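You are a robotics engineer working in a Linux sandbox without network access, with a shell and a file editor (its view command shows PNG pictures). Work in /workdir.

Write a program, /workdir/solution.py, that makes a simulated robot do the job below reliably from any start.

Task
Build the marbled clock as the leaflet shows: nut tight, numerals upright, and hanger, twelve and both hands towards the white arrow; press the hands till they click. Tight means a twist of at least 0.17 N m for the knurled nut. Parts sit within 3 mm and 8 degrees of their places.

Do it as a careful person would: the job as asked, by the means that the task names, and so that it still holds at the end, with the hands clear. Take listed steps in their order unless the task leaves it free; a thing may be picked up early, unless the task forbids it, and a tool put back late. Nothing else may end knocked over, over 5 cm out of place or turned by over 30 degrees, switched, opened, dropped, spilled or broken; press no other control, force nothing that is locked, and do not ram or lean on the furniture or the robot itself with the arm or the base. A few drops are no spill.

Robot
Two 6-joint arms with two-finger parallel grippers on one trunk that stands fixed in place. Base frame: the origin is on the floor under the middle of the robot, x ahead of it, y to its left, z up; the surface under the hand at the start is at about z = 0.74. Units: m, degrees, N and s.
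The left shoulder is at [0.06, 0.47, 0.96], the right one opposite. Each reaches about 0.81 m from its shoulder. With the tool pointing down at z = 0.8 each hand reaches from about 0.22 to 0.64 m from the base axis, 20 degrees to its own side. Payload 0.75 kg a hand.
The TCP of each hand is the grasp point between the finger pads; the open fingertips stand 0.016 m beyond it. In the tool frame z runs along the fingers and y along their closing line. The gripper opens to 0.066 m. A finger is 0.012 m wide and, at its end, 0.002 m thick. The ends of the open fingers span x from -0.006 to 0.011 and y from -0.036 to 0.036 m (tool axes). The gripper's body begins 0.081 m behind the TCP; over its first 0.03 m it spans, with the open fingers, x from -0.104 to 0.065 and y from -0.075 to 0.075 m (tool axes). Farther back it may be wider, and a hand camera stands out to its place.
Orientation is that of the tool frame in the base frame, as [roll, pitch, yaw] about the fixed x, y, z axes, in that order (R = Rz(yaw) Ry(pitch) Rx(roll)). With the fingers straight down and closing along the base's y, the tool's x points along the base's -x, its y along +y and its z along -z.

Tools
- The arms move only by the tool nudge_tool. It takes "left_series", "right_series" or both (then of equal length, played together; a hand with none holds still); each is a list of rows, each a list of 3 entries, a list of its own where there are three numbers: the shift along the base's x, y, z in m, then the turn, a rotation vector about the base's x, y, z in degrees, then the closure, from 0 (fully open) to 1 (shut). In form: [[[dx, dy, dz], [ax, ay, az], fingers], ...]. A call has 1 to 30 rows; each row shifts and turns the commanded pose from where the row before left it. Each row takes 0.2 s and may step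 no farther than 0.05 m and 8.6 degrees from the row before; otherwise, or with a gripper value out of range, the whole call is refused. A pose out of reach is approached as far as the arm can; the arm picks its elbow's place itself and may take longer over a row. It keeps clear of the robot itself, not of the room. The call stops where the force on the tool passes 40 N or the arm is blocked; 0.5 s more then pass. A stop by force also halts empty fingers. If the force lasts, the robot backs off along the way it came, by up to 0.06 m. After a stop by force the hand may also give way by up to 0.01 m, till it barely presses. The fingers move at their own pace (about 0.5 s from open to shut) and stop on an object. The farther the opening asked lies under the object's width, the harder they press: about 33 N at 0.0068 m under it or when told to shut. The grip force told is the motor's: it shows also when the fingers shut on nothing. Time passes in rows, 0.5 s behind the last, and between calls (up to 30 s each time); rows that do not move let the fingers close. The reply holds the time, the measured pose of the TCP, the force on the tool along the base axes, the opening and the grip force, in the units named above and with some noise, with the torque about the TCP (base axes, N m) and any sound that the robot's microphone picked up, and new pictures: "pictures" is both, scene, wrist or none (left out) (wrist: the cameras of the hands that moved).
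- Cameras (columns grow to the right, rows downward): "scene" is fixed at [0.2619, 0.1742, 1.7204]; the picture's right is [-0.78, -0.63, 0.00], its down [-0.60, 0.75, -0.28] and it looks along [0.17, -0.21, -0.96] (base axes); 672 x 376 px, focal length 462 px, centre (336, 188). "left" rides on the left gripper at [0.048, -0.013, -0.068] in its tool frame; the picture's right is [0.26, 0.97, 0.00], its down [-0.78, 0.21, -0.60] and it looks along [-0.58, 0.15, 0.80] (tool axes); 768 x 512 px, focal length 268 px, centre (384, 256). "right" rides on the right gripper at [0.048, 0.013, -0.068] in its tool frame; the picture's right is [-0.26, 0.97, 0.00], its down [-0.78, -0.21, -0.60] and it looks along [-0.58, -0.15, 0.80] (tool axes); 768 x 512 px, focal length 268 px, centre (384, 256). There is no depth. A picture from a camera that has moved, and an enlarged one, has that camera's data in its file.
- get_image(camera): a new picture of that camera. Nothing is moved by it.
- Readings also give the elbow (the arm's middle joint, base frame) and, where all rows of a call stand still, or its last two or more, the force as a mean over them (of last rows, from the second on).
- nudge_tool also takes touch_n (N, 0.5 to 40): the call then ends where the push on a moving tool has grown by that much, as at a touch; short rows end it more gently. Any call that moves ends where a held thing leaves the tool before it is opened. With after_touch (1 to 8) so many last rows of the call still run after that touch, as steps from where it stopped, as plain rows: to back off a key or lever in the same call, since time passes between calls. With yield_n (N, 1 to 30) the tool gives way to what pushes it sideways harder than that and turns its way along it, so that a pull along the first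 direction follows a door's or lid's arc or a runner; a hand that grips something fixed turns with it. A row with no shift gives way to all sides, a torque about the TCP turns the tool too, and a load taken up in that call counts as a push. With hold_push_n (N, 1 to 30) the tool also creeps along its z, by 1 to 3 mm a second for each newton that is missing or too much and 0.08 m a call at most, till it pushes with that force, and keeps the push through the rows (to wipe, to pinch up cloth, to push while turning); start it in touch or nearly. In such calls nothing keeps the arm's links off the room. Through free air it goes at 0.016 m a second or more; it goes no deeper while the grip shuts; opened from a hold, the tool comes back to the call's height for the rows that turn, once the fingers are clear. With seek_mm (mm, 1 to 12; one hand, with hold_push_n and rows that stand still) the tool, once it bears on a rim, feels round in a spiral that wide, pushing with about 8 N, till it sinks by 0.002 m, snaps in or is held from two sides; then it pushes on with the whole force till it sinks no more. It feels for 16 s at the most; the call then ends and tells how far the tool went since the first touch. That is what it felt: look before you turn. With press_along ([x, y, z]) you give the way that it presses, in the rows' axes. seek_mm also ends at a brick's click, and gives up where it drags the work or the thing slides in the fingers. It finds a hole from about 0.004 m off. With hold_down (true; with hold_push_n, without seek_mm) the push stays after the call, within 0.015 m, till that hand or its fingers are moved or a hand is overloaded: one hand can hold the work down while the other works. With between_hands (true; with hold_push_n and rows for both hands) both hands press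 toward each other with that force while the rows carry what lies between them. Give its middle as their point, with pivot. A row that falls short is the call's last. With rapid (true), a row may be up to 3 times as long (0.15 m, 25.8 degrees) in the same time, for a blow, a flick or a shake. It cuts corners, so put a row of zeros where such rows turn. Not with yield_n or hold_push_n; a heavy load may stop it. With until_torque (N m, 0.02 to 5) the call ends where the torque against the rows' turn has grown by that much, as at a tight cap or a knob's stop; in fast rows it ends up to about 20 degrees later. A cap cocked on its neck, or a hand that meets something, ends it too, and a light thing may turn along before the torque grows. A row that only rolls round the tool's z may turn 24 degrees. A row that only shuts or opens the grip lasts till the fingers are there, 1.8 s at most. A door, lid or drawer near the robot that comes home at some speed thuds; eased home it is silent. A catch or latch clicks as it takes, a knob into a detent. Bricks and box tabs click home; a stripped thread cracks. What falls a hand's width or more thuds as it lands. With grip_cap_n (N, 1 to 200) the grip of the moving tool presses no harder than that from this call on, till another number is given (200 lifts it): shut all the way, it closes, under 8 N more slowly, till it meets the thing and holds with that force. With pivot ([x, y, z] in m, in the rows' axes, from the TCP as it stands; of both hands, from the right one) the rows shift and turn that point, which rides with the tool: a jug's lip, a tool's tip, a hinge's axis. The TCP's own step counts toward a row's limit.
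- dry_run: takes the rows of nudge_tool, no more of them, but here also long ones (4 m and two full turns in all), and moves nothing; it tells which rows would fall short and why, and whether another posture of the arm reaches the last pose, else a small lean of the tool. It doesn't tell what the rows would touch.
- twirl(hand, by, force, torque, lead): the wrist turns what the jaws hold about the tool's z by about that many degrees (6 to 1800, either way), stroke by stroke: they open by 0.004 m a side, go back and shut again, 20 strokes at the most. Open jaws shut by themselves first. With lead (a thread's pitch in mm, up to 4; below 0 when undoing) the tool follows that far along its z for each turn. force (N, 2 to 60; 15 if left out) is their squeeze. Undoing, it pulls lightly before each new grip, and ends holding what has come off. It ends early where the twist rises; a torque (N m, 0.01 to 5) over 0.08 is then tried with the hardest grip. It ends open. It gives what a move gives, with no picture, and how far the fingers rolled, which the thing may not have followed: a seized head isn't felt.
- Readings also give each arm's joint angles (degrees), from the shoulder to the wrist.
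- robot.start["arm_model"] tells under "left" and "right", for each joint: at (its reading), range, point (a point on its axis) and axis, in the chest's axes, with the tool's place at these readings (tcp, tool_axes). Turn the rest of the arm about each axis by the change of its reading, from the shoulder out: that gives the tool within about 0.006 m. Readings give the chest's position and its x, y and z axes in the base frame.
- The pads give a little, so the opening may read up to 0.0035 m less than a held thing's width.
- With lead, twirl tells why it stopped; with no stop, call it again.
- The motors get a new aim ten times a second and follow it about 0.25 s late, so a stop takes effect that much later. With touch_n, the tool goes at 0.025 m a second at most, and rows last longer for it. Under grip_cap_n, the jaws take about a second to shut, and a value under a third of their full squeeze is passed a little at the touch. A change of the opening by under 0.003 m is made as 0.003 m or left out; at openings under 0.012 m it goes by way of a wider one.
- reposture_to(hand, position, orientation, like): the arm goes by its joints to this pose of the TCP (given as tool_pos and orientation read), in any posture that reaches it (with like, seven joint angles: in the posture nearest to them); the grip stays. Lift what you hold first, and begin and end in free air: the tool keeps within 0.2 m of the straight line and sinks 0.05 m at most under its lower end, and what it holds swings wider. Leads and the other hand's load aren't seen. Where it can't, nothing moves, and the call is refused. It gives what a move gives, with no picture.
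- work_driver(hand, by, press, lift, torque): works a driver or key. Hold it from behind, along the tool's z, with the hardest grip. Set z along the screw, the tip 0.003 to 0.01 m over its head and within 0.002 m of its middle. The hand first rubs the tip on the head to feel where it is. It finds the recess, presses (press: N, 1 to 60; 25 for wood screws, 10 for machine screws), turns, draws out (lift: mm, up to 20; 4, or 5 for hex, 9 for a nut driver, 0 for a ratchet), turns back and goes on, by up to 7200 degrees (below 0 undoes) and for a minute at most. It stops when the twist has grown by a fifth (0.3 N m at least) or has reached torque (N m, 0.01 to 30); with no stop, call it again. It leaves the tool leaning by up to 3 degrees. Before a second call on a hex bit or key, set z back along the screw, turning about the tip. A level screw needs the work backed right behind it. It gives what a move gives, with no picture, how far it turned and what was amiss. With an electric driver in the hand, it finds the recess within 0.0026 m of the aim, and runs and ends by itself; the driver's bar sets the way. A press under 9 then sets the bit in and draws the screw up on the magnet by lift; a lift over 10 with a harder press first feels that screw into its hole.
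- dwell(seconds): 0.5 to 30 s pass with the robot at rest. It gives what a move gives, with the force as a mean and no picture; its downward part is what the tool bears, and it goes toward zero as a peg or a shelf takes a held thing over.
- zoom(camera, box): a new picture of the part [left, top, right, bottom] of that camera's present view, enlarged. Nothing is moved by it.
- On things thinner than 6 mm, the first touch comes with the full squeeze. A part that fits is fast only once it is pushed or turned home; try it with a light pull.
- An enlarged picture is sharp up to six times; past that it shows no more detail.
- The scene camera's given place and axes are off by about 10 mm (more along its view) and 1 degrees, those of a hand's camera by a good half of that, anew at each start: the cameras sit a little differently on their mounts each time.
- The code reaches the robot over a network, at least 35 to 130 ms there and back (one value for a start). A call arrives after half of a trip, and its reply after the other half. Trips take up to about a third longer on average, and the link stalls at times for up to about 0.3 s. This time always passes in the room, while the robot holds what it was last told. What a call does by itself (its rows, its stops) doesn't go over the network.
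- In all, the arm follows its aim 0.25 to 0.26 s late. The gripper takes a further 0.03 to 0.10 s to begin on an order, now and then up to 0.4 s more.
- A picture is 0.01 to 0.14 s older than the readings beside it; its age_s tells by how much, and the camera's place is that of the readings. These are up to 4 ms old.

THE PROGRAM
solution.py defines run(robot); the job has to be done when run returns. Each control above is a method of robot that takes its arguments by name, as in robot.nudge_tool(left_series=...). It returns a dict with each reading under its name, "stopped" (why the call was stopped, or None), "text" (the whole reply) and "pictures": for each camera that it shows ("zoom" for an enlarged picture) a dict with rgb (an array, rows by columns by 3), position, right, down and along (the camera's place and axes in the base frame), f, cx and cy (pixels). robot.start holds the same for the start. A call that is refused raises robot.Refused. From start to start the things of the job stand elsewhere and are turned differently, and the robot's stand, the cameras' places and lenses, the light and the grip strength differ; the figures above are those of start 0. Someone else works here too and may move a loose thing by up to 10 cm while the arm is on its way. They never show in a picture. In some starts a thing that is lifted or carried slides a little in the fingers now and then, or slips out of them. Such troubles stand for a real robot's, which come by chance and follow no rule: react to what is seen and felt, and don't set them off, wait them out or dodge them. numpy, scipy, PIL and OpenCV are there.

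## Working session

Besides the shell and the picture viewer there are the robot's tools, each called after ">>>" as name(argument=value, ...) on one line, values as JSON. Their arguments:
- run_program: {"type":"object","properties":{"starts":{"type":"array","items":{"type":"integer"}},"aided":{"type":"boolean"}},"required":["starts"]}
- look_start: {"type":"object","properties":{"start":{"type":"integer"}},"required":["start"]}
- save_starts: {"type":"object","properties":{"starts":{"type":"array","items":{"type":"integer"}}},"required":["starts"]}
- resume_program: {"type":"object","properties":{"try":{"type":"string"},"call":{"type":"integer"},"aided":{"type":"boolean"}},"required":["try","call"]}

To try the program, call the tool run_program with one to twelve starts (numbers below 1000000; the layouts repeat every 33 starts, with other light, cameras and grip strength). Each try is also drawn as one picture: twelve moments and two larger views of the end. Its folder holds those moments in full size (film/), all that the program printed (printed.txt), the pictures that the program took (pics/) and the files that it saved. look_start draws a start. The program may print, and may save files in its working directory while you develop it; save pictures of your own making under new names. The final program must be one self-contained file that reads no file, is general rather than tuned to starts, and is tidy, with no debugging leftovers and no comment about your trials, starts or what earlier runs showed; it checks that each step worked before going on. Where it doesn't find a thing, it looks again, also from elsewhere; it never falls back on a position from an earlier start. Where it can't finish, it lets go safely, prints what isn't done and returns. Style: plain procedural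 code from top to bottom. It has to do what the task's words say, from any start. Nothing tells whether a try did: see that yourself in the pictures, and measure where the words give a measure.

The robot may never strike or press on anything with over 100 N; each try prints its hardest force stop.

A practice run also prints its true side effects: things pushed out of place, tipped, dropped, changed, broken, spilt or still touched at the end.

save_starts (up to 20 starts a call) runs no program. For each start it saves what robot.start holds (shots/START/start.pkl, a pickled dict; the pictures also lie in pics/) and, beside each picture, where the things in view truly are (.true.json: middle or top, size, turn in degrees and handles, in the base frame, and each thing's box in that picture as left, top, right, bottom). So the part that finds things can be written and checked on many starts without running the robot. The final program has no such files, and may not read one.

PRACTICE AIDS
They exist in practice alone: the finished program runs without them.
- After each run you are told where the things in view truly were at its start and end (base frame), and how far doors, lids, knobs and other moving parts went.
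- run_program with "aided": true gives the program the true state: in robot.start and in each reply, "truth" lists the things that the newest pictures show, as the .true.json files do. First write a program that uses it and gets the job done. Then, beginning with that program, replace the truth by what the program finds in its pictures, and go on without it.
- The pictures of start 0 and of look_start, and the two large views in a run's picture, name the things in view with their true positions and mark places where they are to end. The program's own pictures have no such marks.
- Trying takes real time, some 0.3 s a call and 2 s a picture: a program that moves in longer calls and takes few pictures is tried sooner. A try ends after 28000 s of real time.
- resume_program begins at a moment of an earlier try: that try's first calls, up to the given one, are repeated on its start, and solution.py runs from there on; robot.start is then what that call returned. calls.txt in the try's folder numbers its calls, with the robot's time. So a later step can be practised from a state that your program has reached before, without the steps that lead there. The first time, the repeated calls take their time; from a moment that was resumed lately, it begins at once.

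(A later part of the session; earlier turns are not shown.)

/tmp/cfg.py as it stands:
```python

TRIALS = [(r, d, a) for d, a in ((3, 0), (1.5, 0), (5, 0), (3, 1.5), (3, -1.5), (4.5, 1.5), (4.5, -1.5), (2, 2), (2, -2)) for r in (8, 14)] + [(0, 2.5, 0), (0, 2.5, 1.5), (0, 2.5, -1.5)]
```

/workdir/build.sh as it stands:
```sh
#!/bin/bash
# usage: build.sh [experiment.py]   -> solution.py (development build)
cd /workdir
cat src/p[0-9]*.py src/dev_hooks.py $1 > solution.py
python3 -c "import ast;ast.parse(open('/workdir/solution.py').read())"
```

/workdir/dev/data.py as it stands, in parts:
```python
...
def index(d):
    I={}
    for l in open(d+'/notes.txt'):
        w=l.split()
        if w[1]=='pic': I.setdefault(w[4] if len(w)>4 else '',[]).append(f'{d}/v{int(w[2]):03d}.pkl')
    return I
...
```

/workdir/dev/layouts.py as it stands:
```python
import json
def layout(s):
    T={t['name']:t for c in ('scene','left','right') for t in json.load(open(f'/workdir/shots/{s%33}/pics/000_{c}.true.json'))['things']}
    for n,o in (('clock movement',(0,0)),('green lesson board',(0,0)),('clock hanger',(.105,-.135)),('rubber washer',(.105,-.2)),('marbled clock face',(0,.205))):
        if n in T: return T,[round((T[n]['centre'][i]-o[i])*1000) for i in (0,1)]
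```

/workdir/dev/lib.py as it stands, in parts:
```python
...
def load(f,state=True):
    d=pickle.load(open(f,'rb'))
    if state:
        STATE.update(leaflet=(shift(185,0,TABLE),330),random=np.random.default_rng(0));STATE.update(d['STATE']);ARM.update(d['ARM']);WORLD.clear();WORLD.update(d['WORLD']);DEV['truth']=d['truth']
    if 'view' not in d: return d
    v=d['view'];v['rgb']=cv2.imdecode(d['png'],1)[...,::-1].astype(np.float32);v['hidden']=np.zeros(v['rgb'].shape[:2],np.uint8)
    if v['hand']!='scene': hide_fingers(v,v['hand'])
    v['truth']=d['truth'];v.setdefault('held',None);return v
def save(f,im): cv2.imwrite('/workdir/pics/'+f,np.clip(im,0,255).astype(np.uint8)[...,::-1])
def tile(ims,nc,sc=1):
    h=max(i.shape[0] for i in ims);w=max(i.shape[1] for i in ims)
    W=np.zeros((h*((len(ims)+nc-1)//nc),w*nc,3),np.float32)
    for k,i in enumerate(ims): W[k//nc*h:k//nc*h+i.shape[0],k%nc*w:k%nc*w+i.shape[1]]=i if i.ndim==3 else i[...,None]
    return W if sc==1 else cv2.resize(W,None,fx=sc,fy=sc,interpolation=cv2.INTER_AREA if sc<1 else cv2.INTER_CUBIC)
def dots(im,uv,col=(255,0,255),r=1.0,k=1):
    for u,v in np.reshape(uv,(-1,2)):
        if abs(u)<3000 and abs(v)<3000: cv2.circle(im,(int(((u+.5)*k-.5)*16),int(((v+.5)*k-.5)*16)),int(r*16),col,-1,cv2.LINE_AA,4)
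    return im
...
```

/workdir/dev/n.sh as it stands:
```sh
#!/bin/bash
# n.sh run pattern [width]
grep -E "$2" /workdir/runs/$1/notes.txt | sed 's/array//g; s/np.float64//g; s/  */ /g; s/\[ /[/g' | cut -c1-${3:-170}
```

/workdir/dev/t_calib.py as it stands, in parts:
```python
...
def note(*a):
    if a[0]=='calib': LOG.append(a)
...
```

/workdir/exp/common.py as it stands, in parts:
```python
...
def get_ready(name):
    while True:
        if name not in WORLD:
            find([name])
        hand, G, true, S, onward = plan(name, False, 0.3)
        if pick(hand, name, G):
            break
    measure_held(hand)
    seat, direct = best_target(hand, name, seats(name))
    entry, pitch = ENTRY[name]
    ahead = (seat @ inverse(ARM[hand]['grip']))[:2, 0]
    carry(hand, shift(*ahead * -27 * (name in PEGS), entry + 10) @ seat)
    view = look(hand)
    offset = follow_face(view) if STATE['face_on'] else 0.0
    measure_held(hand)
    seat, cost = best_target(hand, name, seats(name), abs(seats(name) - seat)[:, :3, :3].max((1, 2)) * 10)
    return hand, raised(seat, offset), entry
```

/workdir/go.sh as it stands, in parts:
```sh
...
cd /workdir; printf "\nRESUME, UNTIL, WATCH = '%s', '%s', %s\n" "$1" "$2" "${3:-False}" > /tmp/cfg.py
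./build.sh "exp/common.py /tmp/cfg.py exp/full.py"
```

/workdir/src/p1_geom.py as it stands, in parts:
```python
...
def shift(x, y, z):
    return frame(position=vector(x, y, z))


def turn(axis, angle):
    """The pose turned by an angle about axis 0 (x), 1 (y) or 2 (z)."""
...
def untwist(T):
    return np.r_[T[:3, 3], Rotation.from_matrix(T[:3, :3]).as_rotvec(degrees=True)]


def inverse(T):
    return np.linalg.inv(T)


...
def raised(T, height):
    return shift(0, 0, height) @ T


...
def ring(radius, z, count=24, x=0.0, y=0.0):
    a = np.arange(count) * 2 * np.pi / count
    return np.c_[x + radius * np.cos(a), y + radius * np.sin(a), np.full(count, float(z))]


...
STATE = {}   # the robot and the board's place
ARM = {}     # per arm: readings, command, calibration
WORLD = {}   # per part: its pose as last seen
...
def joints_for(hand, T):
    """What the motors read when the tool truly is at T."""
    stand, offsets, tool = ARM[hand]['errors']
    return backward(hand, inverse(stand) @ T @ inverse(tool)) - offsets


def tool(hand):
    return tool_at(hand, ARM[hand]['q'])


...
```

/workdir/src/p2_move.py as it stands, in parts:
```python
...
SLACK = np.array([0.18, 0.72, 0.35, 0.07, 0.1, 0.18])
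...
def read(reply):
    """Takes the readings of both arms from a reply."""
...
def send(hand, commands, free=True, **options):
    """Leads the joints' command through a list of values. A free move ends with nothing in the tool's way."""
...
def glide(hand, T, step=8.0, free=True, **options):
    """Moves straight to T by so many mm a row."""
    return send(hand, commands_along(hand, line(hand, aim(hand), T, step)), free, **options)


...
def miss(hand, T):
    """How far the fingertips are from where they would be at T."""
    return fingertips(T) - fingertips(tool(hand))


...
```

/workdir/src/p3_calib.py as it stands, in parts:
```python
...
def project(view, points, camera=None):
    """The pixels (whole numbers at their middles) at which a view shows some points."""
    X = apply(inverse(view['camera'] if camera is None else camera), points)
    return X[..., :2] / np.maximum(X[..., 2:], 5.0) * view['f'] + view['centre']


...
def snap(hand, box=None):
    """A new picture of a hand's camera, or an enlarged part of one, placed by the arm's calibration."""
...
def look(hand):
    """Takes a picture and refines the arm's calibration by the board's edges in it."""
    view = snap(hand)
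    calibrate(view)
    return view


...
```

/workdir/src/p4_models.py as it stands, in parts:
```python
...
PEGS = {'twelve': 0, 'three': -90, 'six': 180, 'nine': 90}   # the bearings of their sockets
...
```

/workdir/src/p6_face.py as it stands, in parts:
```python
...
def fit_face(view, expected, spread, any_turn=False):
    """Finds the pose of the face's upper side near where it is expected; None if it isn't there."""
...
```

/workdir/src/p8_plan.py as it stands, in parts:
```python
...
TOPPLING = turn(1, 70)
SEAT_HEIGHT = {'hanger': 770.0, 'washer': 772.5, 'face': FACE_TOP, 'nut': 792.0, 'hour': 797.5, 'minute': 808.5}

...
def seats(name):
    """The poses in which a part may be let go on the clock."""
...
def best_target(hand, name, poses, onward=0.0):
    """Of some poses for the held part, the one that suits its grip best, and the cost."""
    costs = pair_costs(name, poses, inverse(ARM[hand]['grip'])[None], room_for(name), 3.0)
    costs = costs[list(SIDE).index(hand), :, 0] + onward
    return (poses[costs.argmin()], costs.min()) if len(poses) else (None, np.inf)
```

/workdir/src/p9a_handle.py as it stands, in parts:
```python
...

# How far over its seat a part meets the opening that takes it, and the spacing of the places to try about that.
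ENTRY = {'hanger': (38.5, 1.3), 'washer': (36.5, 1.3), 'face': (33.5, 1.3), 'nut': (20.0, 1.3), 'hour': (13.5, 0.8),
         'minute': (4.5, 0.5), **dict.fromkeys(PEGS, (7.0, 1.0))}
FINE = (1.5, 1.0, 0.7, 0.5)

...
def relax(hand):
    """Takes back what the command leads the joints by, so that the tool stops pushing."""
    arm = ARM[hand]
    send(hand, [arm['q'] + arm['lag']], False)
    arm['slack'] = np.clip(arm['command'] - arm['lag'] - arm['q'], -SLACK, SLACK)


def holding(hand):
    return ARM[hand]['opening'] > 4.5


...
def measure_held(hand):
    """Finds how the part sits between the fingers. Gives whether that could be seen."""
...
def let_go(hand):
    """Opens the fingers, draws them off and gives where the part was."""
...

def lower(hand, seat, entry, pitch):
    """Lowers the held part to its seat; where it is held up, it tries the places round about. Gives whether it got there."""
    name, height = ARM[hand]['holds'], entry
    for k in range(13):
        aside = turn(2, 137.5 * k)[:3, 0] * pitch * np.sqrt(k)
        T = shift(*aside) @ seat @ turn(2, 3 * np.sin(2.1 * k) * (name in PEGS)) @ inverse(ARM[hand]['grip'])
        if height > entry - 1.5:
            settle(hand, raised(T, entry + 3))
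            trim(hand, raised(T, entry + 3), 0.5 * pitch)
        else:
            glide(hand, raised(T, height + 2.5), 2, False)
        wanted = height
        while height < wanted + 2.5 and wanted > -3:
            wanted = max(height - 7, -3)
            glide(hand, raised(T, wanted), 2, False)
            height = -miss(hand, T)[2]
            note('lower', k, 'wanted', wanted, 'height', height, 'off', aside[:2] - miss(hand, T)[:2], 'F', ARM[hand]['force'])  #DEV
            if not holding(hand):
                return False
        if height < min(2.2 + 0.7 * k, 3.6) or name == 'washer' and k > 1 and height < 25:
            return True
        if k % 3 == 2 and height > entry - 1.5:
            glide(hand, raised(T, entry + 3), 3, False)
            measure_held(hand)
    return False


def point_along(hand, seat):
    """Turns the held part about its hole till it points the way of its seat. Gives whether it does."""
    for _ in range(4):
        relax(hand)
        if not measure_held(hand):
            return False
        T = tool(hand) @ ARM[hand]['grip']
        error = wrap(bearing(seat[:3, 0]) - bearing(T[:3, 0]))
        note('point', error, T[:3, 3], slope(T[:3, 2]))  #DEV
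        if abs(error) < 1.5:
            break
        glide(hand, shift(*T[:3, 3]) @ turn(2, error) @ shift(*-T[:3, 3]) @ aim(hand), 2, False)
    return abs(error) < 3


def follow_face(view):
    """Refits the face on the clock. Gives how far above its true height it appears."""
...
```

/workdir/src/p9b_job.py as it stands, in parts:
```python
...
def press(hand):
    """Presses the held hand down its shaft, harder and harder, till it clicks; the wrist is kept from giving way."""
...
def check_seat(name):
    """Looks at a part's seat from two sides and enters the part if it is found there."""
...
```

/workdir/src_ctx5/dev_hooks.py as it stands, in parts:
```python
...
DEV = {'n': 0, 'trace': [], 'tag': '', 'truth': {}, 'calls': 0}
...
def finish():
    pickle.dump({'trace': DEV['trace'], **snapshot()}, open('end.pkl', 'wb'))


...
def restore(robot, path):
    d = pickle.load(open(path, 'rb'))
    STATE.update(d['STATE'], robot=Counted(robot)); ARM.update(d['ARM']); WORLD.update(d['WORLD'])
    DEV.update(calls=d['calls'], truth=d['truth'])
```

```bash
cd /workdir && python3 - <<'E'
p='src/p9a_handle.py'; s=open(p).read()
a=s.index("def lower("); b=s.index("def point_along")
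s=s[:a]+'''def lower(hand, seat, pitch):
    """Lowers the held part to its seat, steering by the readings. Gives whether it got there.

    Where the part is held up, it is slid about in a spiral of that pitch under a light push.
    """
    name, lead, stuck = ARM[hand]['holds'], np.zeros(2), 0
    height = ENTRY[name] + 8
    while stuck < 16:
        aside = turn(2, 137.5 * stuck)[:3, 0] * pitch * np.sqrt(stuck)
        T = shift(*aside) @ seat @ turn(2, 3 * np.sin(2.1 * stuck) * (name in PEGS)) @ inverse(ARM[hand]['grip'])
        glide(hand, shift(*lead, max(height - 4.5, -3)) @ T, 2.5, False)
        error = miss(hand, T)
        sunk, height = height + error[2], -error[2]
        note('lower', stuck, 'height', height, 'off', aside[:2] - error[:2], 'lead', lead, 'F', ARM[hand]['force'])  #DEV
        if not holding(hand):
            return False
        if height < 1.5 or sunk < 1 and height < 3.4:
            return True
        lead = np.clip(lead + 0.7 * error[:2], -5, 5)
        stuck += sunk < 1
    return False


'''+s[b:]
s=s.replace("""# How far over its seat a part meets the opening that takes it, and the spacing of the places to try about that.
ENTRY = {'hanger': (38.5, 1.3), 'washer': (36.5, 1.3), 'face': (33.5, 1.3), 'nut': (20.0, 1.3), 'hour': (13.5, 0.8),
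         'minute': (4.5, 0.5), **dict.fromkeys(PEGS, (7.0, 1.0))}
""","""# How far over its seat a part meets the opening that takes it.
ENTRY = {'hanger': 38.5, 'washer': 31.0, 'face': 33.5, 'nut': 20.0, 'hour': 13.5, 'minute': 4.5,
         **dict.fromkeys(PEGS, 7.0)}
""")
open(p,'w').write(s)
p='src/p8_plan.py'; s=open(p).read()
s=s.replace("'washer': 772.5","'washer': 778.0")
open(p,'w').write(s)
p='exp/common.py'; s=open(p).read()
s=s.replace("entry, pitch = ENTRY[name]","entry = ENTRY[name]")
open(p,'w').write(s)
E
cat > exp/e18.py <<'E'


def run(robot):
    restore(robot, CP)
    for name, times in JOBS:
        hand, seat, entry = get_ready(name)
        arm = ARM[hand]
        for k in range(times):
            c0 = DEV['calls']
            bias = turn(2, 100 * k)[:3, 0] * (k % 3) * 0.5
            ok = lower(hand, shift(*bias) @ seat, 0.35)
            note('trial', name, ok, DEV['calls'] - c0, 'bias', bias[:2])
            if name in STATE['clicked'] or k == times - 1:
                break
            relax(hand)
            glide(hand, raised(tool(hand), 8), 3, False)
            glide(hand, raised(seat @ inverse(arm['grip']), entry + 10), 4)
            view = look(hand)
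            offset = follow_face(view) if STATE['face_on'] else 0
            measure_held(hand)
            seat = raised(best_target(hand, name, seats(name), abs(seats(name) - seat)[:, :3, :3].max((1, 2)) * 10)[0], offset)
        if name in ('hour', 'minute') and name not in STATE['clicked']:
            point_along(hand, seat)
            press(hand)
        let_go(hand)
        check_seat(name)
    finish()
E
echo "CP, JOBS = '/workdir/runs/031_start27/cp_hour.pkl', [('minute', 15)]" > /tmp/cfg.py; ./build.sh "exp/common.py /tmp/cfg.py exp/e18.py"
```

```text
(no output)
```

>>> resume_program(try="031_start27", call=1066, aided=true)

```text
start 27: the program ran to its end; ended at 1689 s after 374 calls; force stops 0; side effects: none; picture: runs/036_start27/film.png
truly, at the start (base frame, m): clock hanger middle [0.605, -0.035, 0.761], turned -90.0 degrees; rubber washer middle [0.605, -0.1, 0.761], turned 90.0 degrees; marbled clock face middle [0.5, 0.305, 0.786], turned -65.0 degrees; numeral twelve peg middle [0.444, 0.112, 0.76], turned -150.0 degrees; numeral three peg middle [0.431, 0.159, 0.76], turned -24.0 degrees; numeral six peg middle [0.553, -0.124, 0.76], turned -129.0 degrees; numeral nine peg middle [0.403, -0.14, 0.76], turned 44.0 degrees; knurled nut middle [0.448, -0.121, 0.756], turned 36.0 degrees; hour hand middle [0.369, 0.102, 0.756], turned 149.0 degrees; minute hand middle [0.471, 0.021, 0.757], turned 119.0 degrees; clock movement middle [0.5, 0.1, 0.78], turned -90.0 degrees; green lesson board middle [0.5, 0.1, 0.761], turned -90.0 degrees; thin pin middle [0.386, 0.485, 0.774], turned 90.0 degrees; thick pin middle [0.424, 0.485, 0.774], turned 90.0 degrees; folded paint shirt middle [0.48, -0.335, 0.771],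 turned -89.0 degrees; thick pin middle [0.465, 0.486, 0.774], turned 90.0 degrees
truly, at the end (base frame, m): marbled clock face middle [0.499, 0.1, 0.778], turned -88.0 degrees; numeral twelve peg middle [0.56, 0.102, 0.783], turned -88.0 degrees; numeral three peg middle [0.5, 0.039, 0.783], turned -89.0 degrees; numeral six peg middle [0.437, 0.098, 0.783], turned -88.0 degrees; numeral nine peg middle [0.496, 0.162, 0.783], turned -88.0 degrees; knurled nut middle [0.499, 0.1, 0.786], turned 38.0 degrees; hour hand middle [0.511, 0.101, 0.797], turned -88.0 degrees; minute hand middle [0.507, 0.123, 0.788], turned 21.0 degrees; clock movement middle [0.499, 0.1, 0.78], turned -90.0 degrees; green lesson board middle [0.499, 0.1, 0.761], turned -90.0 degrees; folded paint shirt middle [0.48, -0.335, 0.771], turned -89.0 degrees; leaflet middle [0.781, 0.112, 0.873], turned -92.0 degrees; folded paint shirt middle [0.49, -0.331, 0.75], turned -91.0 degrees
```

```bash
cd /workdir && dev/n.sh 036_start27 "trial|check |REPLY" 420 | cut -c8-; dev/n.sh 036_start27 "lower" 420 | cut -c13- | head -60
```

```text
trial minute False 18 bias [0. 0.]
trial minute False 18 bias [-0.09 0.49]
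trial minute False 19 bias [-0.94 -0.34]
trial minute False 19 bias [0. -0.]
trial minute False 19 bias [0.38 0.32]
trial minute False 20 bias [-0.77 0.64]
trial minute False 19 bias [-0. -0.]
trial minute False 20 bias [0.47 -0.17]
trial minute False 18 bias [0.17 0.98]
trial minute False 18 bias [-0. 0.]
trial minute False 19 bias [0.09 -0.49]
trial minute True 5 bias [0.94 0.34]
trial minute False 18 bias [-0. 0.]
trial minute False 18 bias [-0.38 -0.32]
trial minute False 19 bias [0.77 -0.64]
check minute [0.22 -0.25 -9.58 -1.08 -3.7 0.4 ] share 0.34 match 1.0 offsets [-0.2 0.14]
 0 height 6.66 off [-0.87 0.3 ] lead [0. 0.] F [3.5 -2.1 3.1]
 0 height 5.25 off [0.76 -0.65] lead [0.61 -0.21] F [-4.2 3.9 8.3]
 0 height 5.26 off [1.27 -0.98] lead [0.08 0.24] F [-0.7 0.1 8.2]
 1 height 5.46 off [1.18 -1.02] lead [-0.82 0.93] F [9.8 -8.9 -1.2]
 2 height 5.43 off [1.11 -0.95] lead [-1.82 1.81] F [10.5 -9.5 0.3]
 3 height 5.4 off [-0.74 0.39] lead [-2.57 2.13] F [8.3 -10. -2.1]
 4 height 5.3 off [-1.03 0.75] lead [-1.79 2.2 ] F [-4.5 5.8 5.4]
 5 height 5.27 off [-0.79 0.38] lead [-1.55 1.59] F [-10. 8.7 6.6]
 6 height 5.37 off [-0.6 0.11] lead [-0.54 1.03] F [7.8 -9.4 -1.2]
 7 height 5.27 off [-0.48 0.58] lead [-0.28 1.53] F [-9.5 8.3 4.9]
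 8 height 5.09 off [0.34 -0.34] lead [-0.24 0.55] F [-10.5 9.7 6.7]
 9 height 5.22 off [0.39 -0.48] lead [0.17 1.03] F [9.4 -7.4 0.4]
 10 height 5.08 off [0.32 -0.92] lead [-0.78 1.65] F [-8.7 8.8 7.3]
 11 height 5.26 off [0.28 -0.88] lead [-0.68 1.59] F [4.7 -6. 0.6]
 12 height 5.25 off [0.06 -0.65] lead [-0.62 2.98] F [10.3 -8.9 -0.5]
 13 height 5.1 off [0.55 -0.42] lead [-1.4 3.01] F [-2. 1. 5.3]
 14 height 5.3 off [0.04 0.06] lead [-0.93 3.11] F [9.5 -8.9 -1.2]
 15 height 5.08 off [0.13 -0. ] lead [-1.48 3.82] F [-9.9 8.9 6.8]
 0 height 8.24 off [-0.8 0.88] lead [0. 0.] F [1.2 0.6 3.2]
 0 height 5.11 off [-0.08 -1.23] lead [0.56 -0.61] F [-8.1 9.9 4.5]
 0 height 4.96 off [1.49 -3.68] lead [0.62 0.25] F [2.7 -4.6 6. ]
 1 height 5.1 off [0.97 -1.66] lead [-0.43 2.83] F [9.7 -10. -1.9]
 2 height 5.1 off [-0.53 -0.01] lead [-1.29 4.16] F [10.3 -10.1 -1.5]
 3 height 5.12 off [-0.47 0.05] lead [-0.89 3.82] F [2.1 -4.2 -4.8]
 4 height 4.83 off [0.15 0.44] lead [-0.3 4.12] F [10.8 -9.9 -2.6]
 5 height 4.74 off [0.06 0.55] lead [-0.89 3.73] F [-5.2 5.4 3.8]
 6 height 4.78 off [0.22 0.62] lead [-0.47 3.05] F [9.3 -8.5 -0.6]
 7 height 4.75 off [0.19 0.74] lead [-0.78 3.19] F [-8.1 8.7 3.4]
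 8 height 4.7 off [0.29 0.51] lead [-1.22 2.1 ] F [-8.8 8.1 4.9]
 9 height 5.55 off [0.79 0.14] lead [-0.77 1.98] F [6.1 -5.2 -0.6]
 10 height 5.07 off [0.73 -0.56] lead [-2.01 2.16] F [-6.6 7. 5.6]
 11 height 5.18 off [0.25 -0.23] lead [-2.19 1.85] F [9.8 -10. -2.6]
 12 height 5.12 off [-0.98 0.96] lead [-2.12 2.79] F [10.5 -9.7 -1.6]
 13 height 4.91 off [-0.19 0.48] lead [-2.17 1.69] F [-10.1 9.5 5.4]
 14 height 5.04 off [0.16 0.86] lead [-1.17 1.16] F [10.6 -10.1 -2.3]
 15 height 4.85 off [0.39 0.48] lead [-1.82 1.31] F [-9.1 9.4 6.3]
 0 height 9.17 off [1.03 -0.28] lead [0. 0.] F [-7.2 8.6 3.7]
 0 height 6.8 off [1.68 -1.57] lead [-0.72 0.2 ] F [2.7 -1.5 3.8]
 0 height 5.34 off [1.64 -1.29] lead [-1.9 1.3] F [6.9 -4.6 5.1]
 0 height 5.37 off [0.89 -0.97] lead [-3.05 2.2 ] F [11.7 -8.6 -2.7]
 1 height 5.47 off [-0.2 -0.46] lead [-3.67 2.88] F [10.8 -10.1 -3.8]
 2 height 5.36 off [-0.31 -0.67] lead [-3.71 3.37] F [-1.3 2.3 3.8]
 3 height 5.47 off [-0.3 -0.66] lead [-3.46 3.5 ] F [9.6 -10.2 -2.9]
 4 height 5.47 off [-0.6 -0.26] lead [-3. 4.29] F [10.5 -9.5 -3.6]
 5 height 5.34 off [-0.65 -0.09] lead [-3.06 4.39] F [-5.3 4.5 2.7]
 6 height 5.43 off [-0.67 0.5 ] lead [-2.14 4.16] F [9.8 -10.1 -4.3]
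 7 height 5.31 off [-1.01 0.6 ] lead [-1.83 4.39] F [-5.6 5.6 3.8]
 8 height 5.26 off [-0.8 0.33] lead [-1.42 3.39] F [-10.1 6.6 2.6]
 9 height 5.46 off [-0.9 0.57] lead [-0.21 3.4 ] F [2.2 -1.8 -2.6]
 10 height 5.32 off [1.19 -0.5 ] lead [-0.26 3.28] F [-8.5 8.8 4.4]
 11 height 5.49 off [1.45 -0.76] lead [-0.77 2.93] F [8.8 -9.8 -4. ]
 12 height 5.61 off [0.3 0.5] lead [-1.54 4.23] F [11.1 -8. -2.1]
 13 height 5.43 off [0.12 0.34] lead [-2.48 3.46] F [-6.5 6.4 4.2]
 14 height 5.44 off [-0.76 0.76] lead [-1.71 3.03] F [10.3 -9.3 -2.6]
 15 height 5.28 off [-0.59 1.02] lead [-1.7 3.25] F [-8.3 9.6 5.6]
 0 height 9.51 off [2.58 -0.8 ] lead [0. 0.] F [2.8 -2. 4.4]
 0 height 7.36 off [-0.64 -2.27] lead [-1.81 0.56] F [3. -2.6 3.5]
 0 height 5.06 off [-0.94 -1.98] lead [-1.36 2.15] F [0.5 -0.6 3.8]
 0 height 5.19 off [0.4 -2.27] lead [-0.7 3.53] F [2.1 -4. 5.4]
 1 height 5.26 off [-0.25 -0.27] lead [-0.98 5. ] F [8.5 -10.9 -3.8]
```

```bash
cd /workdir && grep -l "zoom_minute" runs/02[56]_*/notes.txt | tr '\n' ' '; for r in runs/026_start35 runs/026_start2 runs/025_start35; do [ -d $r ] && grep zoom_minute $r/notes.txt; done; cat dev/show.py; dev/n.sh 031_start14 "STEP (hour|minute)|lower|point|press" 200 | tail -22 | cut -c1-220; dev/n.sh 036_start27 "lower|trial" 420 | cut -c13- | grep -B6 "True"
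```

```text
runs/025_start34/notes.txt runs/026_start35/notes.txt runs/026_start38/notes.txt runs/026_start39/notes.txt runs/026_start40/notes.txt runs/026_start42/notes.txt runs/026_start44/notes.txt runs/026_start46/notes.txt runs/026_start49/notes.txt runs/026_start53/notes.txt runs/026_start55/notes.txt runs/026_start60/notes.txt runs/026_start64/notes.txt  167.0 pic 46 right zoom_minute
 169.5 pic 48 right zoom_minute
exec(open('/workdir/dev/lib.py').read())
# show.py rundir ncols scale ids...
d=sys.argv[1];ids=[]
for a in sys.argv[4:]:
    p=[int(x) for x in a.split(':')];ids+=p if len(p)==1 else list(range(p[0],p[1]+1,p[2] if len(p)>2 else 1))
sc=float(sys.argv[3])
save('a.png',tile([label(cv2.resize(load(f'{d}/v{i:03d}.pkl')['rgb'],None,fx=sc,fy=sc,interpolation=cv2.INTER_AREA),i) for i in ids if os.path.exists(f'{d}/v{i:03d}.pkl')],int(sys.argv[2])))
1080.0 lower 4 wanted -3 height 0.56 off [-0.63 -0.18] F [-3. -6.2 5.6]
1174.4 lower 0 wanted 0.0 height 7.2 off [0.91 0.31] F [-5.2 3.7 9.5]
1179.5 lower 1 wanted 0.2 height 0.44 off [-0.99 -0. ] F [0.9 -0.2 3.9]
1180.4 lower 1 wanted -3 height 0.24 off [-0.89 -0.3 ] F [1.3 0.5 7.3]
1229.0 lower 0 wanted 6.5 height 13.48 off [0.99 0.51] F [0.7 1.1 5.9]
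1235.8 lower 1 wanted 6.48 height 10.42 off [0.5 1.31] F [0.7 2.4 4.3]
1238.7 lower 2 wanted 3.42 height 6.96 off [-1.01 -0.09] F [-1.1 -0.2 3.7]
1241.7 lower 3 wanted -0.04 height 9.07 off [0.59 2.04] F [-1.7 -2. 9.4]
1245.0 lower 4 wanted 2.07 height 6.9 off [-0.84 0.81] F [2.3 3. 3.8]
1247.9 lower 5 wanted -0.1 height 1.28 off [-0.85 0.42] F [-3.8 -3.3 3.8]
1248.9 lower 5 wanted -3 height 1.25 off [0.19 1.22] F [0.1 1.2 6.3]
1249.7 point -0.24 [0.71 0.36 799.07] 0.52
1250.6 press 6 [-0.59 0.68 797.63 0.79 0.3 -0.19] [1.2 1.1 7.6] [-0.05 0.06 -0.03 0.84 -0.06 0.04] 14.7
1259.3 STEP hour True ('movement', ([0., 1., 780.]), 0.0, 0) ('hanger', ([0.01, 1.51, 770. ]), 2.0, 0) ('face', ([0., 1., 778.]), 0.0, 0) ('hour', ([0., 1., 797.]), 0.0, 0)
1297.9 lower 0 wanted -2.5 height 4.53 off [2.31 -1.95] F [-3.1 5.3 9.6]
1303.2 lower 1 wanted -2.47 height 4.38 off [-0.14 -0.16] F [-6. 8.4 9.3]
1306.1 lower 2 wanted -2.62 height 1.08 off [0.19 -2.56] F [1.7 -1.9 4.6]
1306.9 point 0.07 [1.1 0.53 809.85] 0.57
1307.8 press 6 [0.28 -0.86 808.99 -0.72 0.43 0.12] [6. -8. 8.2] [0.08 0.2 -0.22 0.3 0.06 0.16] 15.6
1308.6 press 9 [0.29 -0.78 808.79 -0.76 0.34 0.02] [6.5 -6.5 9.6] [0.07 0.15 -0.07 0.26 -0.14 0.1 ] 15.6
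1309.3 press 12 [0.08 -0.15 808.19 -0.63 0.39 0.05] [7.4 -9. 12.3] [0.07 0.17 -0. 0.21 -0.09 0.14] 15.6
1318.2 STEP minute True ('movement', ([0., 0., 780.]), 0.0, 0) ('hanger', ([0.01, 1.51, 770. ]), 2.0, 0) ('face', ([0., 1., 778.]), 0.0, 0) ('minute', ([0., 0., 808.]), 0.0, 0)
 minute False 19 bias [0.09 -0.49]
 0 height 8.09 off [-0.56 -0.61] lead [0. 0.] F [-10.3 8.1 1.4]
 0 height 4.99 off [1.48 -1.88] lead [0.39 0.43] F [1.3 -1.4 4. ]
 0 height 2.64 off [1.35 -1.53] lead [-0.65 1.74] F [4.5 -4.9 3.2]
 0 height 1.55 off [0.96 -1.48] lead [-1.6 2.82] F [3.2 -3. 3.7]
 0 height 1.74 off [0.66 -1.17] lead [-2.27 3.85] F [11.7 -11.2 -3.7]
 minute True 5 bias [0.94 0.34]
```

```bash
cd /workdir && python3 dev/show.py runs/026_start35 2 0.9 46 48
```

```text
(no output)
```

View /workdir/pics/a.png

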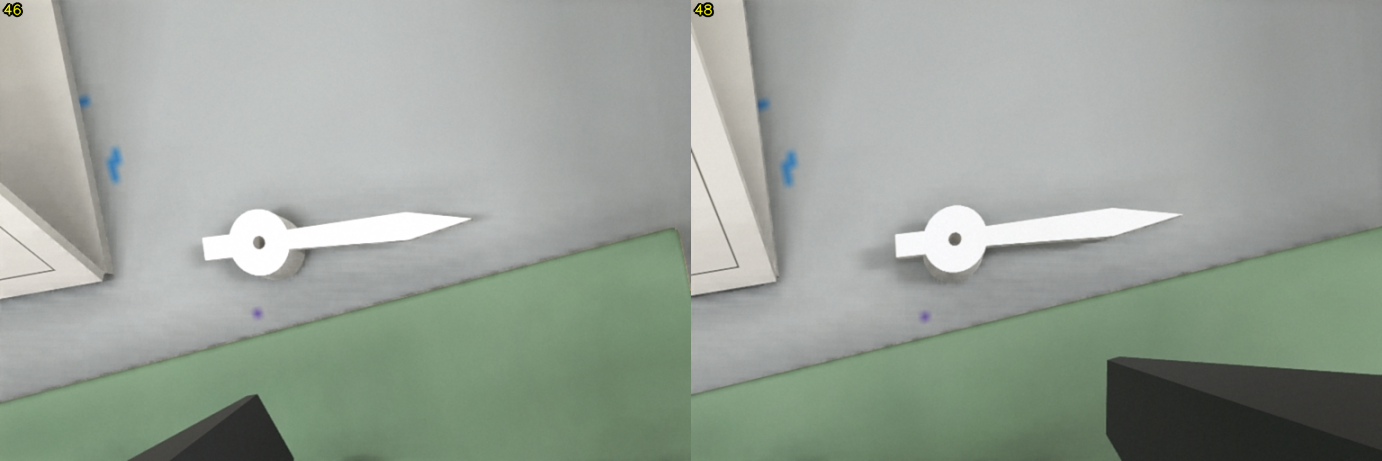

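```bash
cd /workdir && dev/n.sh 031_start27 "pic.*check_hour"; cat > /tmp/a.py <<'E'
exec(open('/workdir/dev/lib.py').read())
ims=[]
for i in (203,205):
    v=load('runs/031_start27/v%03d.pkl'%i)
    c=WORLD['face'][:2,3]
    im=np.ascontiguousarray(np.clip(v['rgb'],0,255).astype(np.uint8))
    dots(im,project(v,ring(1.6,807,16,*c)),r=0.8); dots(im,project(v,ring(8.5,801,40,*c)),(0,255,0),r=0.8)
    p=project(v,np.r_[c,800]).astype(int)
    ims.append(cv2.resize(im[max(0,p[1]-90):p[1]+90,max(0,p[0]-100):p[0]+100],None,fx=3,fy=3,interpolation=cv2.INTER_CUBIC))
save('a.png',tile(ims,2))
E
python3 /tmp/a.py
```

```text
1386.2 pic 203 left check_hour
1386.2 pic 204 left check_hour
1388.9 pic 205 left check_hour
1388.9 pic 206 left check_hour
```

View /workdir/pics/a.png

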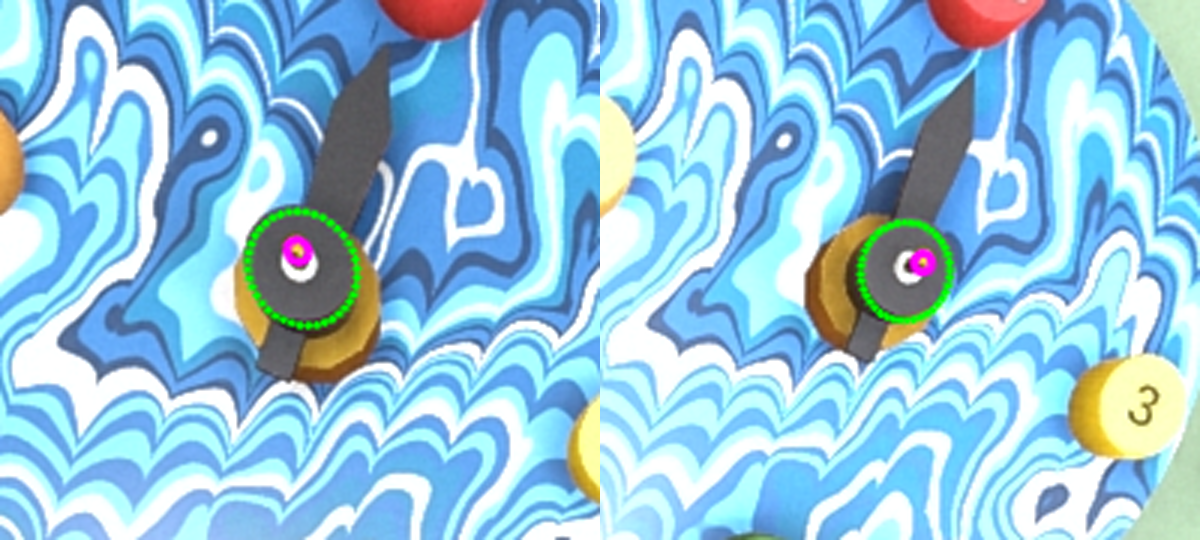

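```bash
cd /workdir && cat > exp/e19.py <<'E'


def urge(hand, T):
    arm = ARM[hand]
    q = joints_for(hand, T)
    slack = np.clip(3 * (q - arm['q']), -SLACK, SLACK)
    send(hand, [q + arm['lag'] + slack], False)


def probe(hand):
    view = snap(hand)
    P = tool(hand) @ ARM[hand]['grip']
    F = fit_face(view, WORLD['face'], [3, 3, 2, 1, 1, 3])
    return 'byface', ((inverse(F) @ P)[:3, 3] - [0, 0, 26.5]).round(1), 'face', untwist(F)[:5].round(1)


def run(robot):
    restore(robot, '/workdir/runs/031_start27/cp_hour.pkl')
    name = 'minute'
    hand, seat, entry = get_ready(name)
    arm = ARM[hand]
    for trial in range(5):
        lead, stuck, height = np.zeros(2), 0, entry + 8
        while stuck < 24:
            aside = turn(2, 137.5 * stuck)[:3, 0] * 0.5 * np.sqrt(stuck)
            T = shift(*aside) @ seat @ inverse(arm['grip'])
            urge(hand, shift(*lead, max(height - 4.0, -3)) @ T)
            error = miss(hand, T)
            sunk, height = height + error[2], -error[2]
            note('lower', stuck, 'h', height, 'off', (aside[:2] - error[:2]).round(1), 'lead', lead.round(1), 'Fz', arm['force'][2], *(probe(hand) if trial < 2 else ()))
            if height < 3.4:
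                break
            lead = np.clip(lead + 0.5 * error[:2], -5, 5)
            stuck += sunk < 1
        note('trial', stuck, height, aside[:2] - error[:2])
        if name in STATE['clicked']:
            break
        relax(hand)
        glide(hand, raised(tool(hand), 8), 3, False)
        glide(hand, raised(seat @ inverse(arm['grip']), entry + 10), 4)
        offset = follow_face(look(hand))
        measure_held(hand)
        seat = raised(seats(name)[0], offset)
    finish()
E
./build.sh "exp/common.py exp/e19.py"
```

```text
(no output)
```

>>> resume_program(try="031_start27", call=1066, aided=true)

```text
start 27: the program ran to its end; ended at 1537 s after 229 calls; force stops 0; side effects: clock minute is still touched; picture: runs/037_start27/film.png
truly, at the start (base frame, m): clock hanger middle [0.605, -0.035, 0.761], turned -90.0 degrees; rubber washer middle [0.605, -0.1, 0.761], turned 90.0 degrees; marbled clock face middle [0.5, 0.305, 0.786], turned -65.0 degrees; numeral twelve peg middle [0.444, 0.112, 0.76], turned -150.0 degrees; numeral three peg middle [0.431, 0.159, 0.76], turned -24.0 degrees; numeral six peg middle [0.553, -0.124, 0.76], turned -129.0 degrees; numeral nine peg middle [0.403, -0.14, 0.76], turned 44.0 degrees; knurled nut middle [0.448, -0.121, 0.756], turned 36.0 degrees; hour hand middle [0.369, 0.102, 0.756], turned 149.0 degrees; minute hand middle [0.471, 0.021, 0.757], turned 119.0 degrees; clock movement middle [0.5, 0.1, 0.78], turned -90.0 degrees; green lesson board middle [0.5, 0.1, 0.761], turned -90.0 degrees; thin pin middle [0.386, 0.485, 0.774], turned 90.0 degrees; thick pin middle [0.424, 0.485, 0.774], turned 90.0 degrees; folded paint shirt middle [0.48, -0.335, 0.771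], turned -89.0 degrees; thick pin middle [0.465, 0.486, 0.774], turned 90.0 degrees
truly, at the end (base frame, m): marbled clock face middle [0.499, 0.099, 0.778], turned -88.0 degrees; numeral twelve peg middle [0.561, 0.101, 0.783], turned -88.0 degrees; numeral three peg middle [0.501, 0.038, 0.783], turned -89.0 degrees; numeral six peg middle [0.437, 0.097, 0.783], turned -88.0 degrees; numeral nine peg middle [0.497, 0.162, 0.783], turned -88.0 degrees; knurled nut middle [0.5, 0.1, 0.786], turned 38.0 degrees; hour hand middle [0.512, 0.1, 0.797], turned -88.0 degrees; minute hand middle [0.518, 0.099, 0.824], turned -89.0 degrees; green lesson board middle [0.499, 0.1, 0.761], turned -90.0 degrees; leaflet middle [0.781, 0.112, 0.873], turned -92.0 degrees; folded paint shirt middle [0.48, -0.335, 0.771], turned -89.0 degrees; folded paint shirt middle [0.49, -0.331, 0.75], turned -91.0 degrees
```

```bash
cd /workdir && dev/n.sh 037_start27 "lower|trial" 420 | cut -c13- | head -100
```

```text
 0 h 8.05 off [-0.5 1.7] lead [0. 0.] Fz 2.0 byface [-2.3 2.6 7.8] face [-0.6 0.1 782. -0.3 0. ]
 0 h 4.97 off [-0.3 0.2] lead [0.2 -0.8] Fz 3.4 byface [-1.9 1.1 4.6] face [-0.8 0.9 782.1 -0.5 -0.1]
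 0 h 4.91 off [0.6 -1.2] lead [0.4 -0.9] Fz 6.0 byface [-1.1 0.2 4.5] face [-0.7 0.6 782.1 -0.4 -0. ]
 1 h 4.91 off [0.6 -1.3] lead [0.1 -0.3] Fz 5.0 byface [-1.4 0.1 4.5] face [-0.4 0.6 782. -0.5 0.2]
 2 h 4.91 off [0.7 -1.4] lead [-0.4 0.5] Fz 6.1 byface [-1.2 0.2 4.6] face [-0.5 0.4 782. -0.4 0.1]
 3 h 5.13 off [1. -1.7] lead [-0.7 0.8] Fz 3.7 byface [-0.6 -0.2 4.5] face [-0.6 0.4 782. -0.4 -0.1]
 4 h 4.95 off [0.7 -1.6] lead [-1. 2.] Fz 2.4 byface [-1.4 0. 4.5] face [-0.3 0.3 782.2 -0.5 0.1]
 5 h 5.02 off [0.5 -0.9] lead [-1.8 2.7] Fz 1.1 byface [-1.1 0.3 4.6] face [-0.5 0.8 782.1 -0.6 -0.1]
 6 h 4.94 off [-0.3 1. ] lead [-1.6 2.9] Fz 2.3 byface [-2.6 2.2 4.6] face [-0.2 0.3 782.1 -0.5 0.2]
 7 h 4.88 off [-1.2 1.6] lead [-1.6 3. ] Fz 3.2 byface [-3.3 2.5 4.6] face [-0.8 0.7 781.9 -0.5 0.2]
 8 h 4.86 off [-1.1 1.3] lead [-1.2 1.6] Fz 5.3 byface [-3.1 2.2 4.6] face [-0.5 0.7 782. -0.4 0.1]
 9 h 4.86 off [-1.1 1. ] lead [-0. 1.2] Fz 6.3 byface [-2.9 1.8 4.7] face [-0.4 0.5 781.7 -0.6 0.1]
 10 h 4.8 off [0.6 -1. ] lead [-0.2 1. ] Fz 5.4 byface [-1.3 0.1 4.5] face [-0.4 0.4 781.9 -0.4 0.1]
 11 h 4.82 off [1.1 -0.8] lead [-0.1 0.8] Fz 3.6 byface [-0.7 0.4 4.5] face [-0.4 0.6 782. -0.5 0.1]
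 12 h 4.77 off [1.4 -0.5] lead [-0.5 1.9] Fz 5.3 byface [-0.4 0.6 4.5] face [-0.4 0.1 781.8 -0.5 -0.1]
 13 h 4.87 off [0.1 -0.1] lead [-1.9 1.8] Fz 4.3 byface [-1.8 0.8 4.5] face [-0.6 0.6 781.9 -0.6 0. ]
 14 h 4.77 off [0.6 -0.2] lead [-1.1 1.6] Fz 5.7 byface [-1.3 0.9 4.4] face [-0.5 0.3 782. -0.5 -0. ]
 15 h 4.85 off [-1.2 0.5] lead [-1.9 2.5] Fz 3.4 byface [-3.2 1.6 4.6] face [-0.5 0.4 782. -0.6 0.2]
 16 h 4.89 off [-1.2 0.4] lead [-1.4 1.2] Fz 4.8 byface [-3.2 1.7 4.6] face [-0.3 0.3 781.9 -0.3 0.2]
 17 h 5.1 off [-0.6 -0.5] lead [-0.1 1.7] Fz 2.8 byface [-2.8 0.9 4.7] face [-0.2 0.3 782.2 -0.4 0.2]
 18 h 4.88 off [-0.8 -0.2] lead [-0.8 2. ] Fz 4.1 byface [-2.8 0.8 4.6] face [-0.3 0.4 782.1 -0.6 0.1]
 19 h 4.89 off [-0.2 -0.5] lead [0.3 1.3] Fz 4.7 byface [-2.4 0.7 4.5] face [-0.2 0.3 782.1 -0.5 0.2]
 20 h 4.9 off [-0.1 -0.8] lead [0.4 2.7] Fz 4.8 byface [-2.1 0.4 4.5] face [-0.5 0.5 782.2 -0.5 0.1]
 21 h 4.88 off [0. -0.6] lead [-0.2 2.2] Fz 3.4 byface [-2.1 0.5 4.5] face [-0.3 0.4 782. -0.5 0.1]
 22 h 4.81 off [-0.1 -0.6] lead [0.9 2.7] Fz 3.3 byface [-2.2 0.6 4.4] face [-0.3 0.5 782. -0.5 0.1]
 23 h 4.88 off [-0.8 0.3] lead [-0. 3.7] Fz 3.5 byface [-2.5 1.1 4.5] face [-0.5 0.7 782.1 -0.5 0. ]
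 24 4.88 [-0.75 0.26]
 0 h 8.25 off [-0.5 -0.2] lead [0. 0.] Fz 1.6 byface [-2.6 0.8 7.9] face [-0.2 0.3 782. -0.4 0.1]
 0 h 4.94 off [-0.1 -1.2] lead [0.2 0.1] Fz 3.2 byface [-2.2 -0.2 4.7] face [-0.6 0.8 782.1 -0.5 0. ]
 0 h 4.74 off [2.1 -2.4] lead [0.3 0.7] Fz 5.4 byface [0. -1.7 4.6] face [-0.6 0.7 782. -0.5 -0.1]
 1 h 4.79 off [2.3 -2.6] lead [-0.7 1.9] Fz 2.8 byface [0.1 -1.7 4.5] face [-0.4 0.6 782.1 -0.5 -0.1]
 2 h 4.99 off [1.5 -2.1] lead [-2.1 3.3] Fz 0.8 byface [-0.4 -1.2 4.6] face [-0.6 0.8 782. -0.6 -0.1]
 3 h 5.16 off [-1.5 0.9] lead [-2.8 4. ] Fz -1.6 byface [-3.5 1.9 4.7] face [-0.3 0.6 782. -0.5 0. ]
 4 h 5.38 off [-0.6 1.3] lead [-1.8 3.9] Fz 3.3 byface [-2.8 2. 4.9] face [-0.5 0.9 782.1 -0.7 0. ]
 5 h 5.16 off [-0.6 1.3] lead [-2. 3.2] Fz 4.6 byface [-2.8 2. 4.8] face [-0.4 0.9 782.1 -0.7 0.1]
 6 h 5.16 off [-0.1 1. ] lead [-1.3 2.2] Fz 4.5 byface [-2.6 2.1 4.8] face [-0.3 0.6 782.1 -0.4 0.2]
 7 h 5.14 off [0.1 0.8] lead [-1.4 2.3] Fz 4.0 byface [-2.2 2. 4.8] face [-0.1 0.4 782. -0.4 0. ]
 8 h 5.0 off [-0.2 0.1] lead [-1.7 1.3] Fz 4.0 byface [-2.1 0.7 4.7] face [-0.5 0.8 782.2 -0.6 0. ]
 9 h 5.03 off [0.3 -0.2] lead [-1. 1.5] Fz 3.6 byface [-1.9 0.5 4.7] face [-0.1 0.5 782. -0.7 0.1]
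 10 h 4.94 off [0.3 -0.1] lead [-1.8 1.9] Fz 4.6 byface [-1.6 0.6 4.7] face [-0.4 0.7 782. -0.5 -0. ]
 11 h 4.87 off [1.1 -1.1] lead [-1.6 1.2] Fz 6.2 byface [-1. 0.1 4.6] face [-0.3 0.2 782. -0.4 -0.1]
 12 h 4.94 off [1.1 -1.2] lead [-1.9 2.5] Fz 3.9 byface [-1.3 -0.2 4.7] face [-0.2 0.5 782. -0.6 0.1]
 13 h 4.88 off [0.8 -1. ] lead [-3.2 2.7] Fz 3.2 byface [-1.3 -0.1 4.6] face [-0.4 0.7 782.1 -0.6 -0. ]
 14 h 5.02 off [-0.9 1.4] lead [-2.7 3. ] Fz -1.3 byface [-3.1 2.4 4.7] face [-0.5 0.6 782.3 -0.5 0.1]
 15 h 5.11 off [-0.5 0.6] lead [-2.8 3.1] Fz 4.5 byface [-2.6 1.4 4.7] face [-0.4 0.5 782. -0.5 -0.1]
 16 h 4.74 off [-0.6 -0.6] lead [-2.7 1.8] Fz 4.1 byface [-3.1 0.4 4.6] face [-0.4 0.7 782.2 -0.4 0.2]
 17 h 4.6 off [-0. -0.9] lead [-1.6 2.7] Fz 5.7 byface [-2.5 0.2 4.6] face [-0.3 0.5 781.9 -0.5 0.1]
 18 h 4.74 off [-0.4 -0.7] lead [-2.6 3.2] Fz 3.8 byface [-3. 0.4 4.7] face [-0.3 0.6 782. -0.4 0.2]
 19 h 4.95 off [-0.3 -1.1] lead [-1.7 2.8] Fz 3.4 byface [-2.7 -0.1 4.5] face [-0.3 0.5 782.3 -0.5 0.2]
 20 h 4.97 off [-0.5 -1.1] lead [-1.6 4.5] Fz 4.9 byface [-2.6 0.1 4.6] face [-0.3 0.2 781.9 -0.5 0. ]
 21 h 5.02 off [-0.7 -0.7] lead [-2.1 4.2] Fz 2.7 byface [-2.7 0.3 4.7] face [-0.2 0.5 782. -0.5 0. ]
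 22 h 5.14 off [-0.7 -0.4] lead [-0.6 4.7] Fz -0.1 byface [-3. 0.5 4.7] face [-0.3 0.4 782. -0.5 0.2]
 23 h 5.11 off [-0.4 0.2] lead [-1.2 5. ] Fz 4.2 byface [-2.4 0.8 4.6] face [-0.3 0.8 782.2 -0.6 -0. ]
 24 5.11 [-0.38 0.21]
 0 h 10.56 off [0.8 -0.9] lead [0. 0.] Fz 3.6
 0 h 8.59 off [0.5 -1.1] lead [-0.4 0.4] Fz 0.6
 0 h 6.7 off [-0.2 -0.6] lead [-0.6 1. ] Fz 1.5
 0 h 4.87 off [-0.9 0.3] lead [-0.5 1.3] Fz 4.5
 0 h 4.91 off [0.8 -0.5] lead [-0.1 1.1] Fz 6.1
 1 h 4.84 off [1.4 -1.3] lead [-0.4 1.4] Fz 2.3
 2 h 4.94 off [1.4 -1.2] lead [-1.3 2.2] Fz -0.5
 3 h 4.9 off [-0. -0.] lead [-2. 2.4] Fz -3.7
 4 h 4.88 off [0.6 0.4] lead [-1.7 2.8] Fz -0.3
 5 h 5.0 off [-0.5 0.8] lead [-2.5 2.5] Fz 4.2
 6 h 4.97 off [-0.4 0.7] lead [-1.8 1.8] Fz 1.9
 7 h 5.03 off [-0.3 0.6] lead [-1.8 2.1] Fz 5.3
 8 h 5.01 off [-0.3 0.7] lead [-1.9 1.2] Fz 5.0
 9 h 5.03 off [-0.2 -0.3] lead [-1.1 1.1] Fz 2.4
 10 h 5.05 off [-0.5 -0.4] lead [-1.7 1.5] Fz 2.3
 11 h 5.2 off [0.4 -0.4] lead [-1.1 0.9] Fz 1.9
 12 h 4.91 off [0.2 -0.3] lead [-1. 2.] Fz 0.0
 13 h 4.82 off [0.2 -0.4] lead [-1.9 1.7] Fz 3.9
 14 h 5.01 off [0.3 -0.2] lead [-1.1 1.7] Fz -3.1
 15 h 5.21 off [-0.5 -1.5] lead [-1.8 2.5] Fz 4.4
 16 h 4.98 off [-0.8 -1.4] lead [-1.6 2.3] Fz 2.1
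 17 h 5.19 off [-1.5 -0.4] lead [-0.5 3.7] Fz -2.8
 18 h 5.14 off [-1.1 -0.3] lead [-0.7 3.9] Fz 2.4
 19 h 4.87 off [-0.3 -0. ] lead [0.6 3.3] Fz -0.2
 20 h 4.92 off [0.6 0.1] lead [0.7 4.4] Fz 2.2
 21 h 4.88 off [0.4 -0.1] lead [-0.3 3.5] Fz 2.9
 22 h 4.97 off [-0.4 0.4] lead [0.6 3.7] Fz -3.9
 23 h 5.1 off [0.2 0.4] lead [-0.2 4.2] Fz 4.1
 24 5.1 [0.15 0.41]
 0 h 12.34 off [0.9 -0.5] lead [0. 0.] Fz 3.1
 1 h 12.24 off [0.3 -1.5] lead [-0.5 0.3] Fz 1.6
 2 h 10.92 off [-0.2 -0.3] lead [-0.8 1.2] Fz 2.2
 2 h 8.8 off [-0.5 0.2] lead [-0.7 1. ] Fz 3.1
 2 h 6.31 off [-0.7 0.8] lead [-0.4 0.5] Fz 3.3
 2 h 4.7 off [0.1 -0.3] lead [0. -0.2] Fz 3.2
 2 h 4.65 off [0.7 -1.1] lead [-0. -0.4] Fz 4.3
 3 h 5.16 off [1.4 -2.5] lead [-0.4 -0.2] Fz 0.9
 4 h 5.07 off [1. -2.4] lead [-0.8 1.4] Fz -4.7
 5 h 4.97 off [0.9 -2.3] lead [-1.8 2.5] Fz -2.5
 6 h 4.84 off [-0.2 -0.7] lead [-1.8 3.4] Fz -4.6
 7 h 4.77 off [-0.3 -0.4] lead [-1.9 4.3] Fz -3.1
 8 h 4.77 off [0.3 0.5] lead [-2.1 3.9] Fz 1.5
 9 h 4.86 off [0.1 0.6] lead [-1.5 3.9] Fz -3.7
 10 h 4.75 off [0.1 0.4] lead [-2.3 3.9] Fz 3.2
 11 h 5.11 off [0.9 0.7] lead [-2. 3.] Fz -0.7
 12 h 4.94 off [-0.4 0.2] lead [-2.2 3.5] Fz -2.3
```

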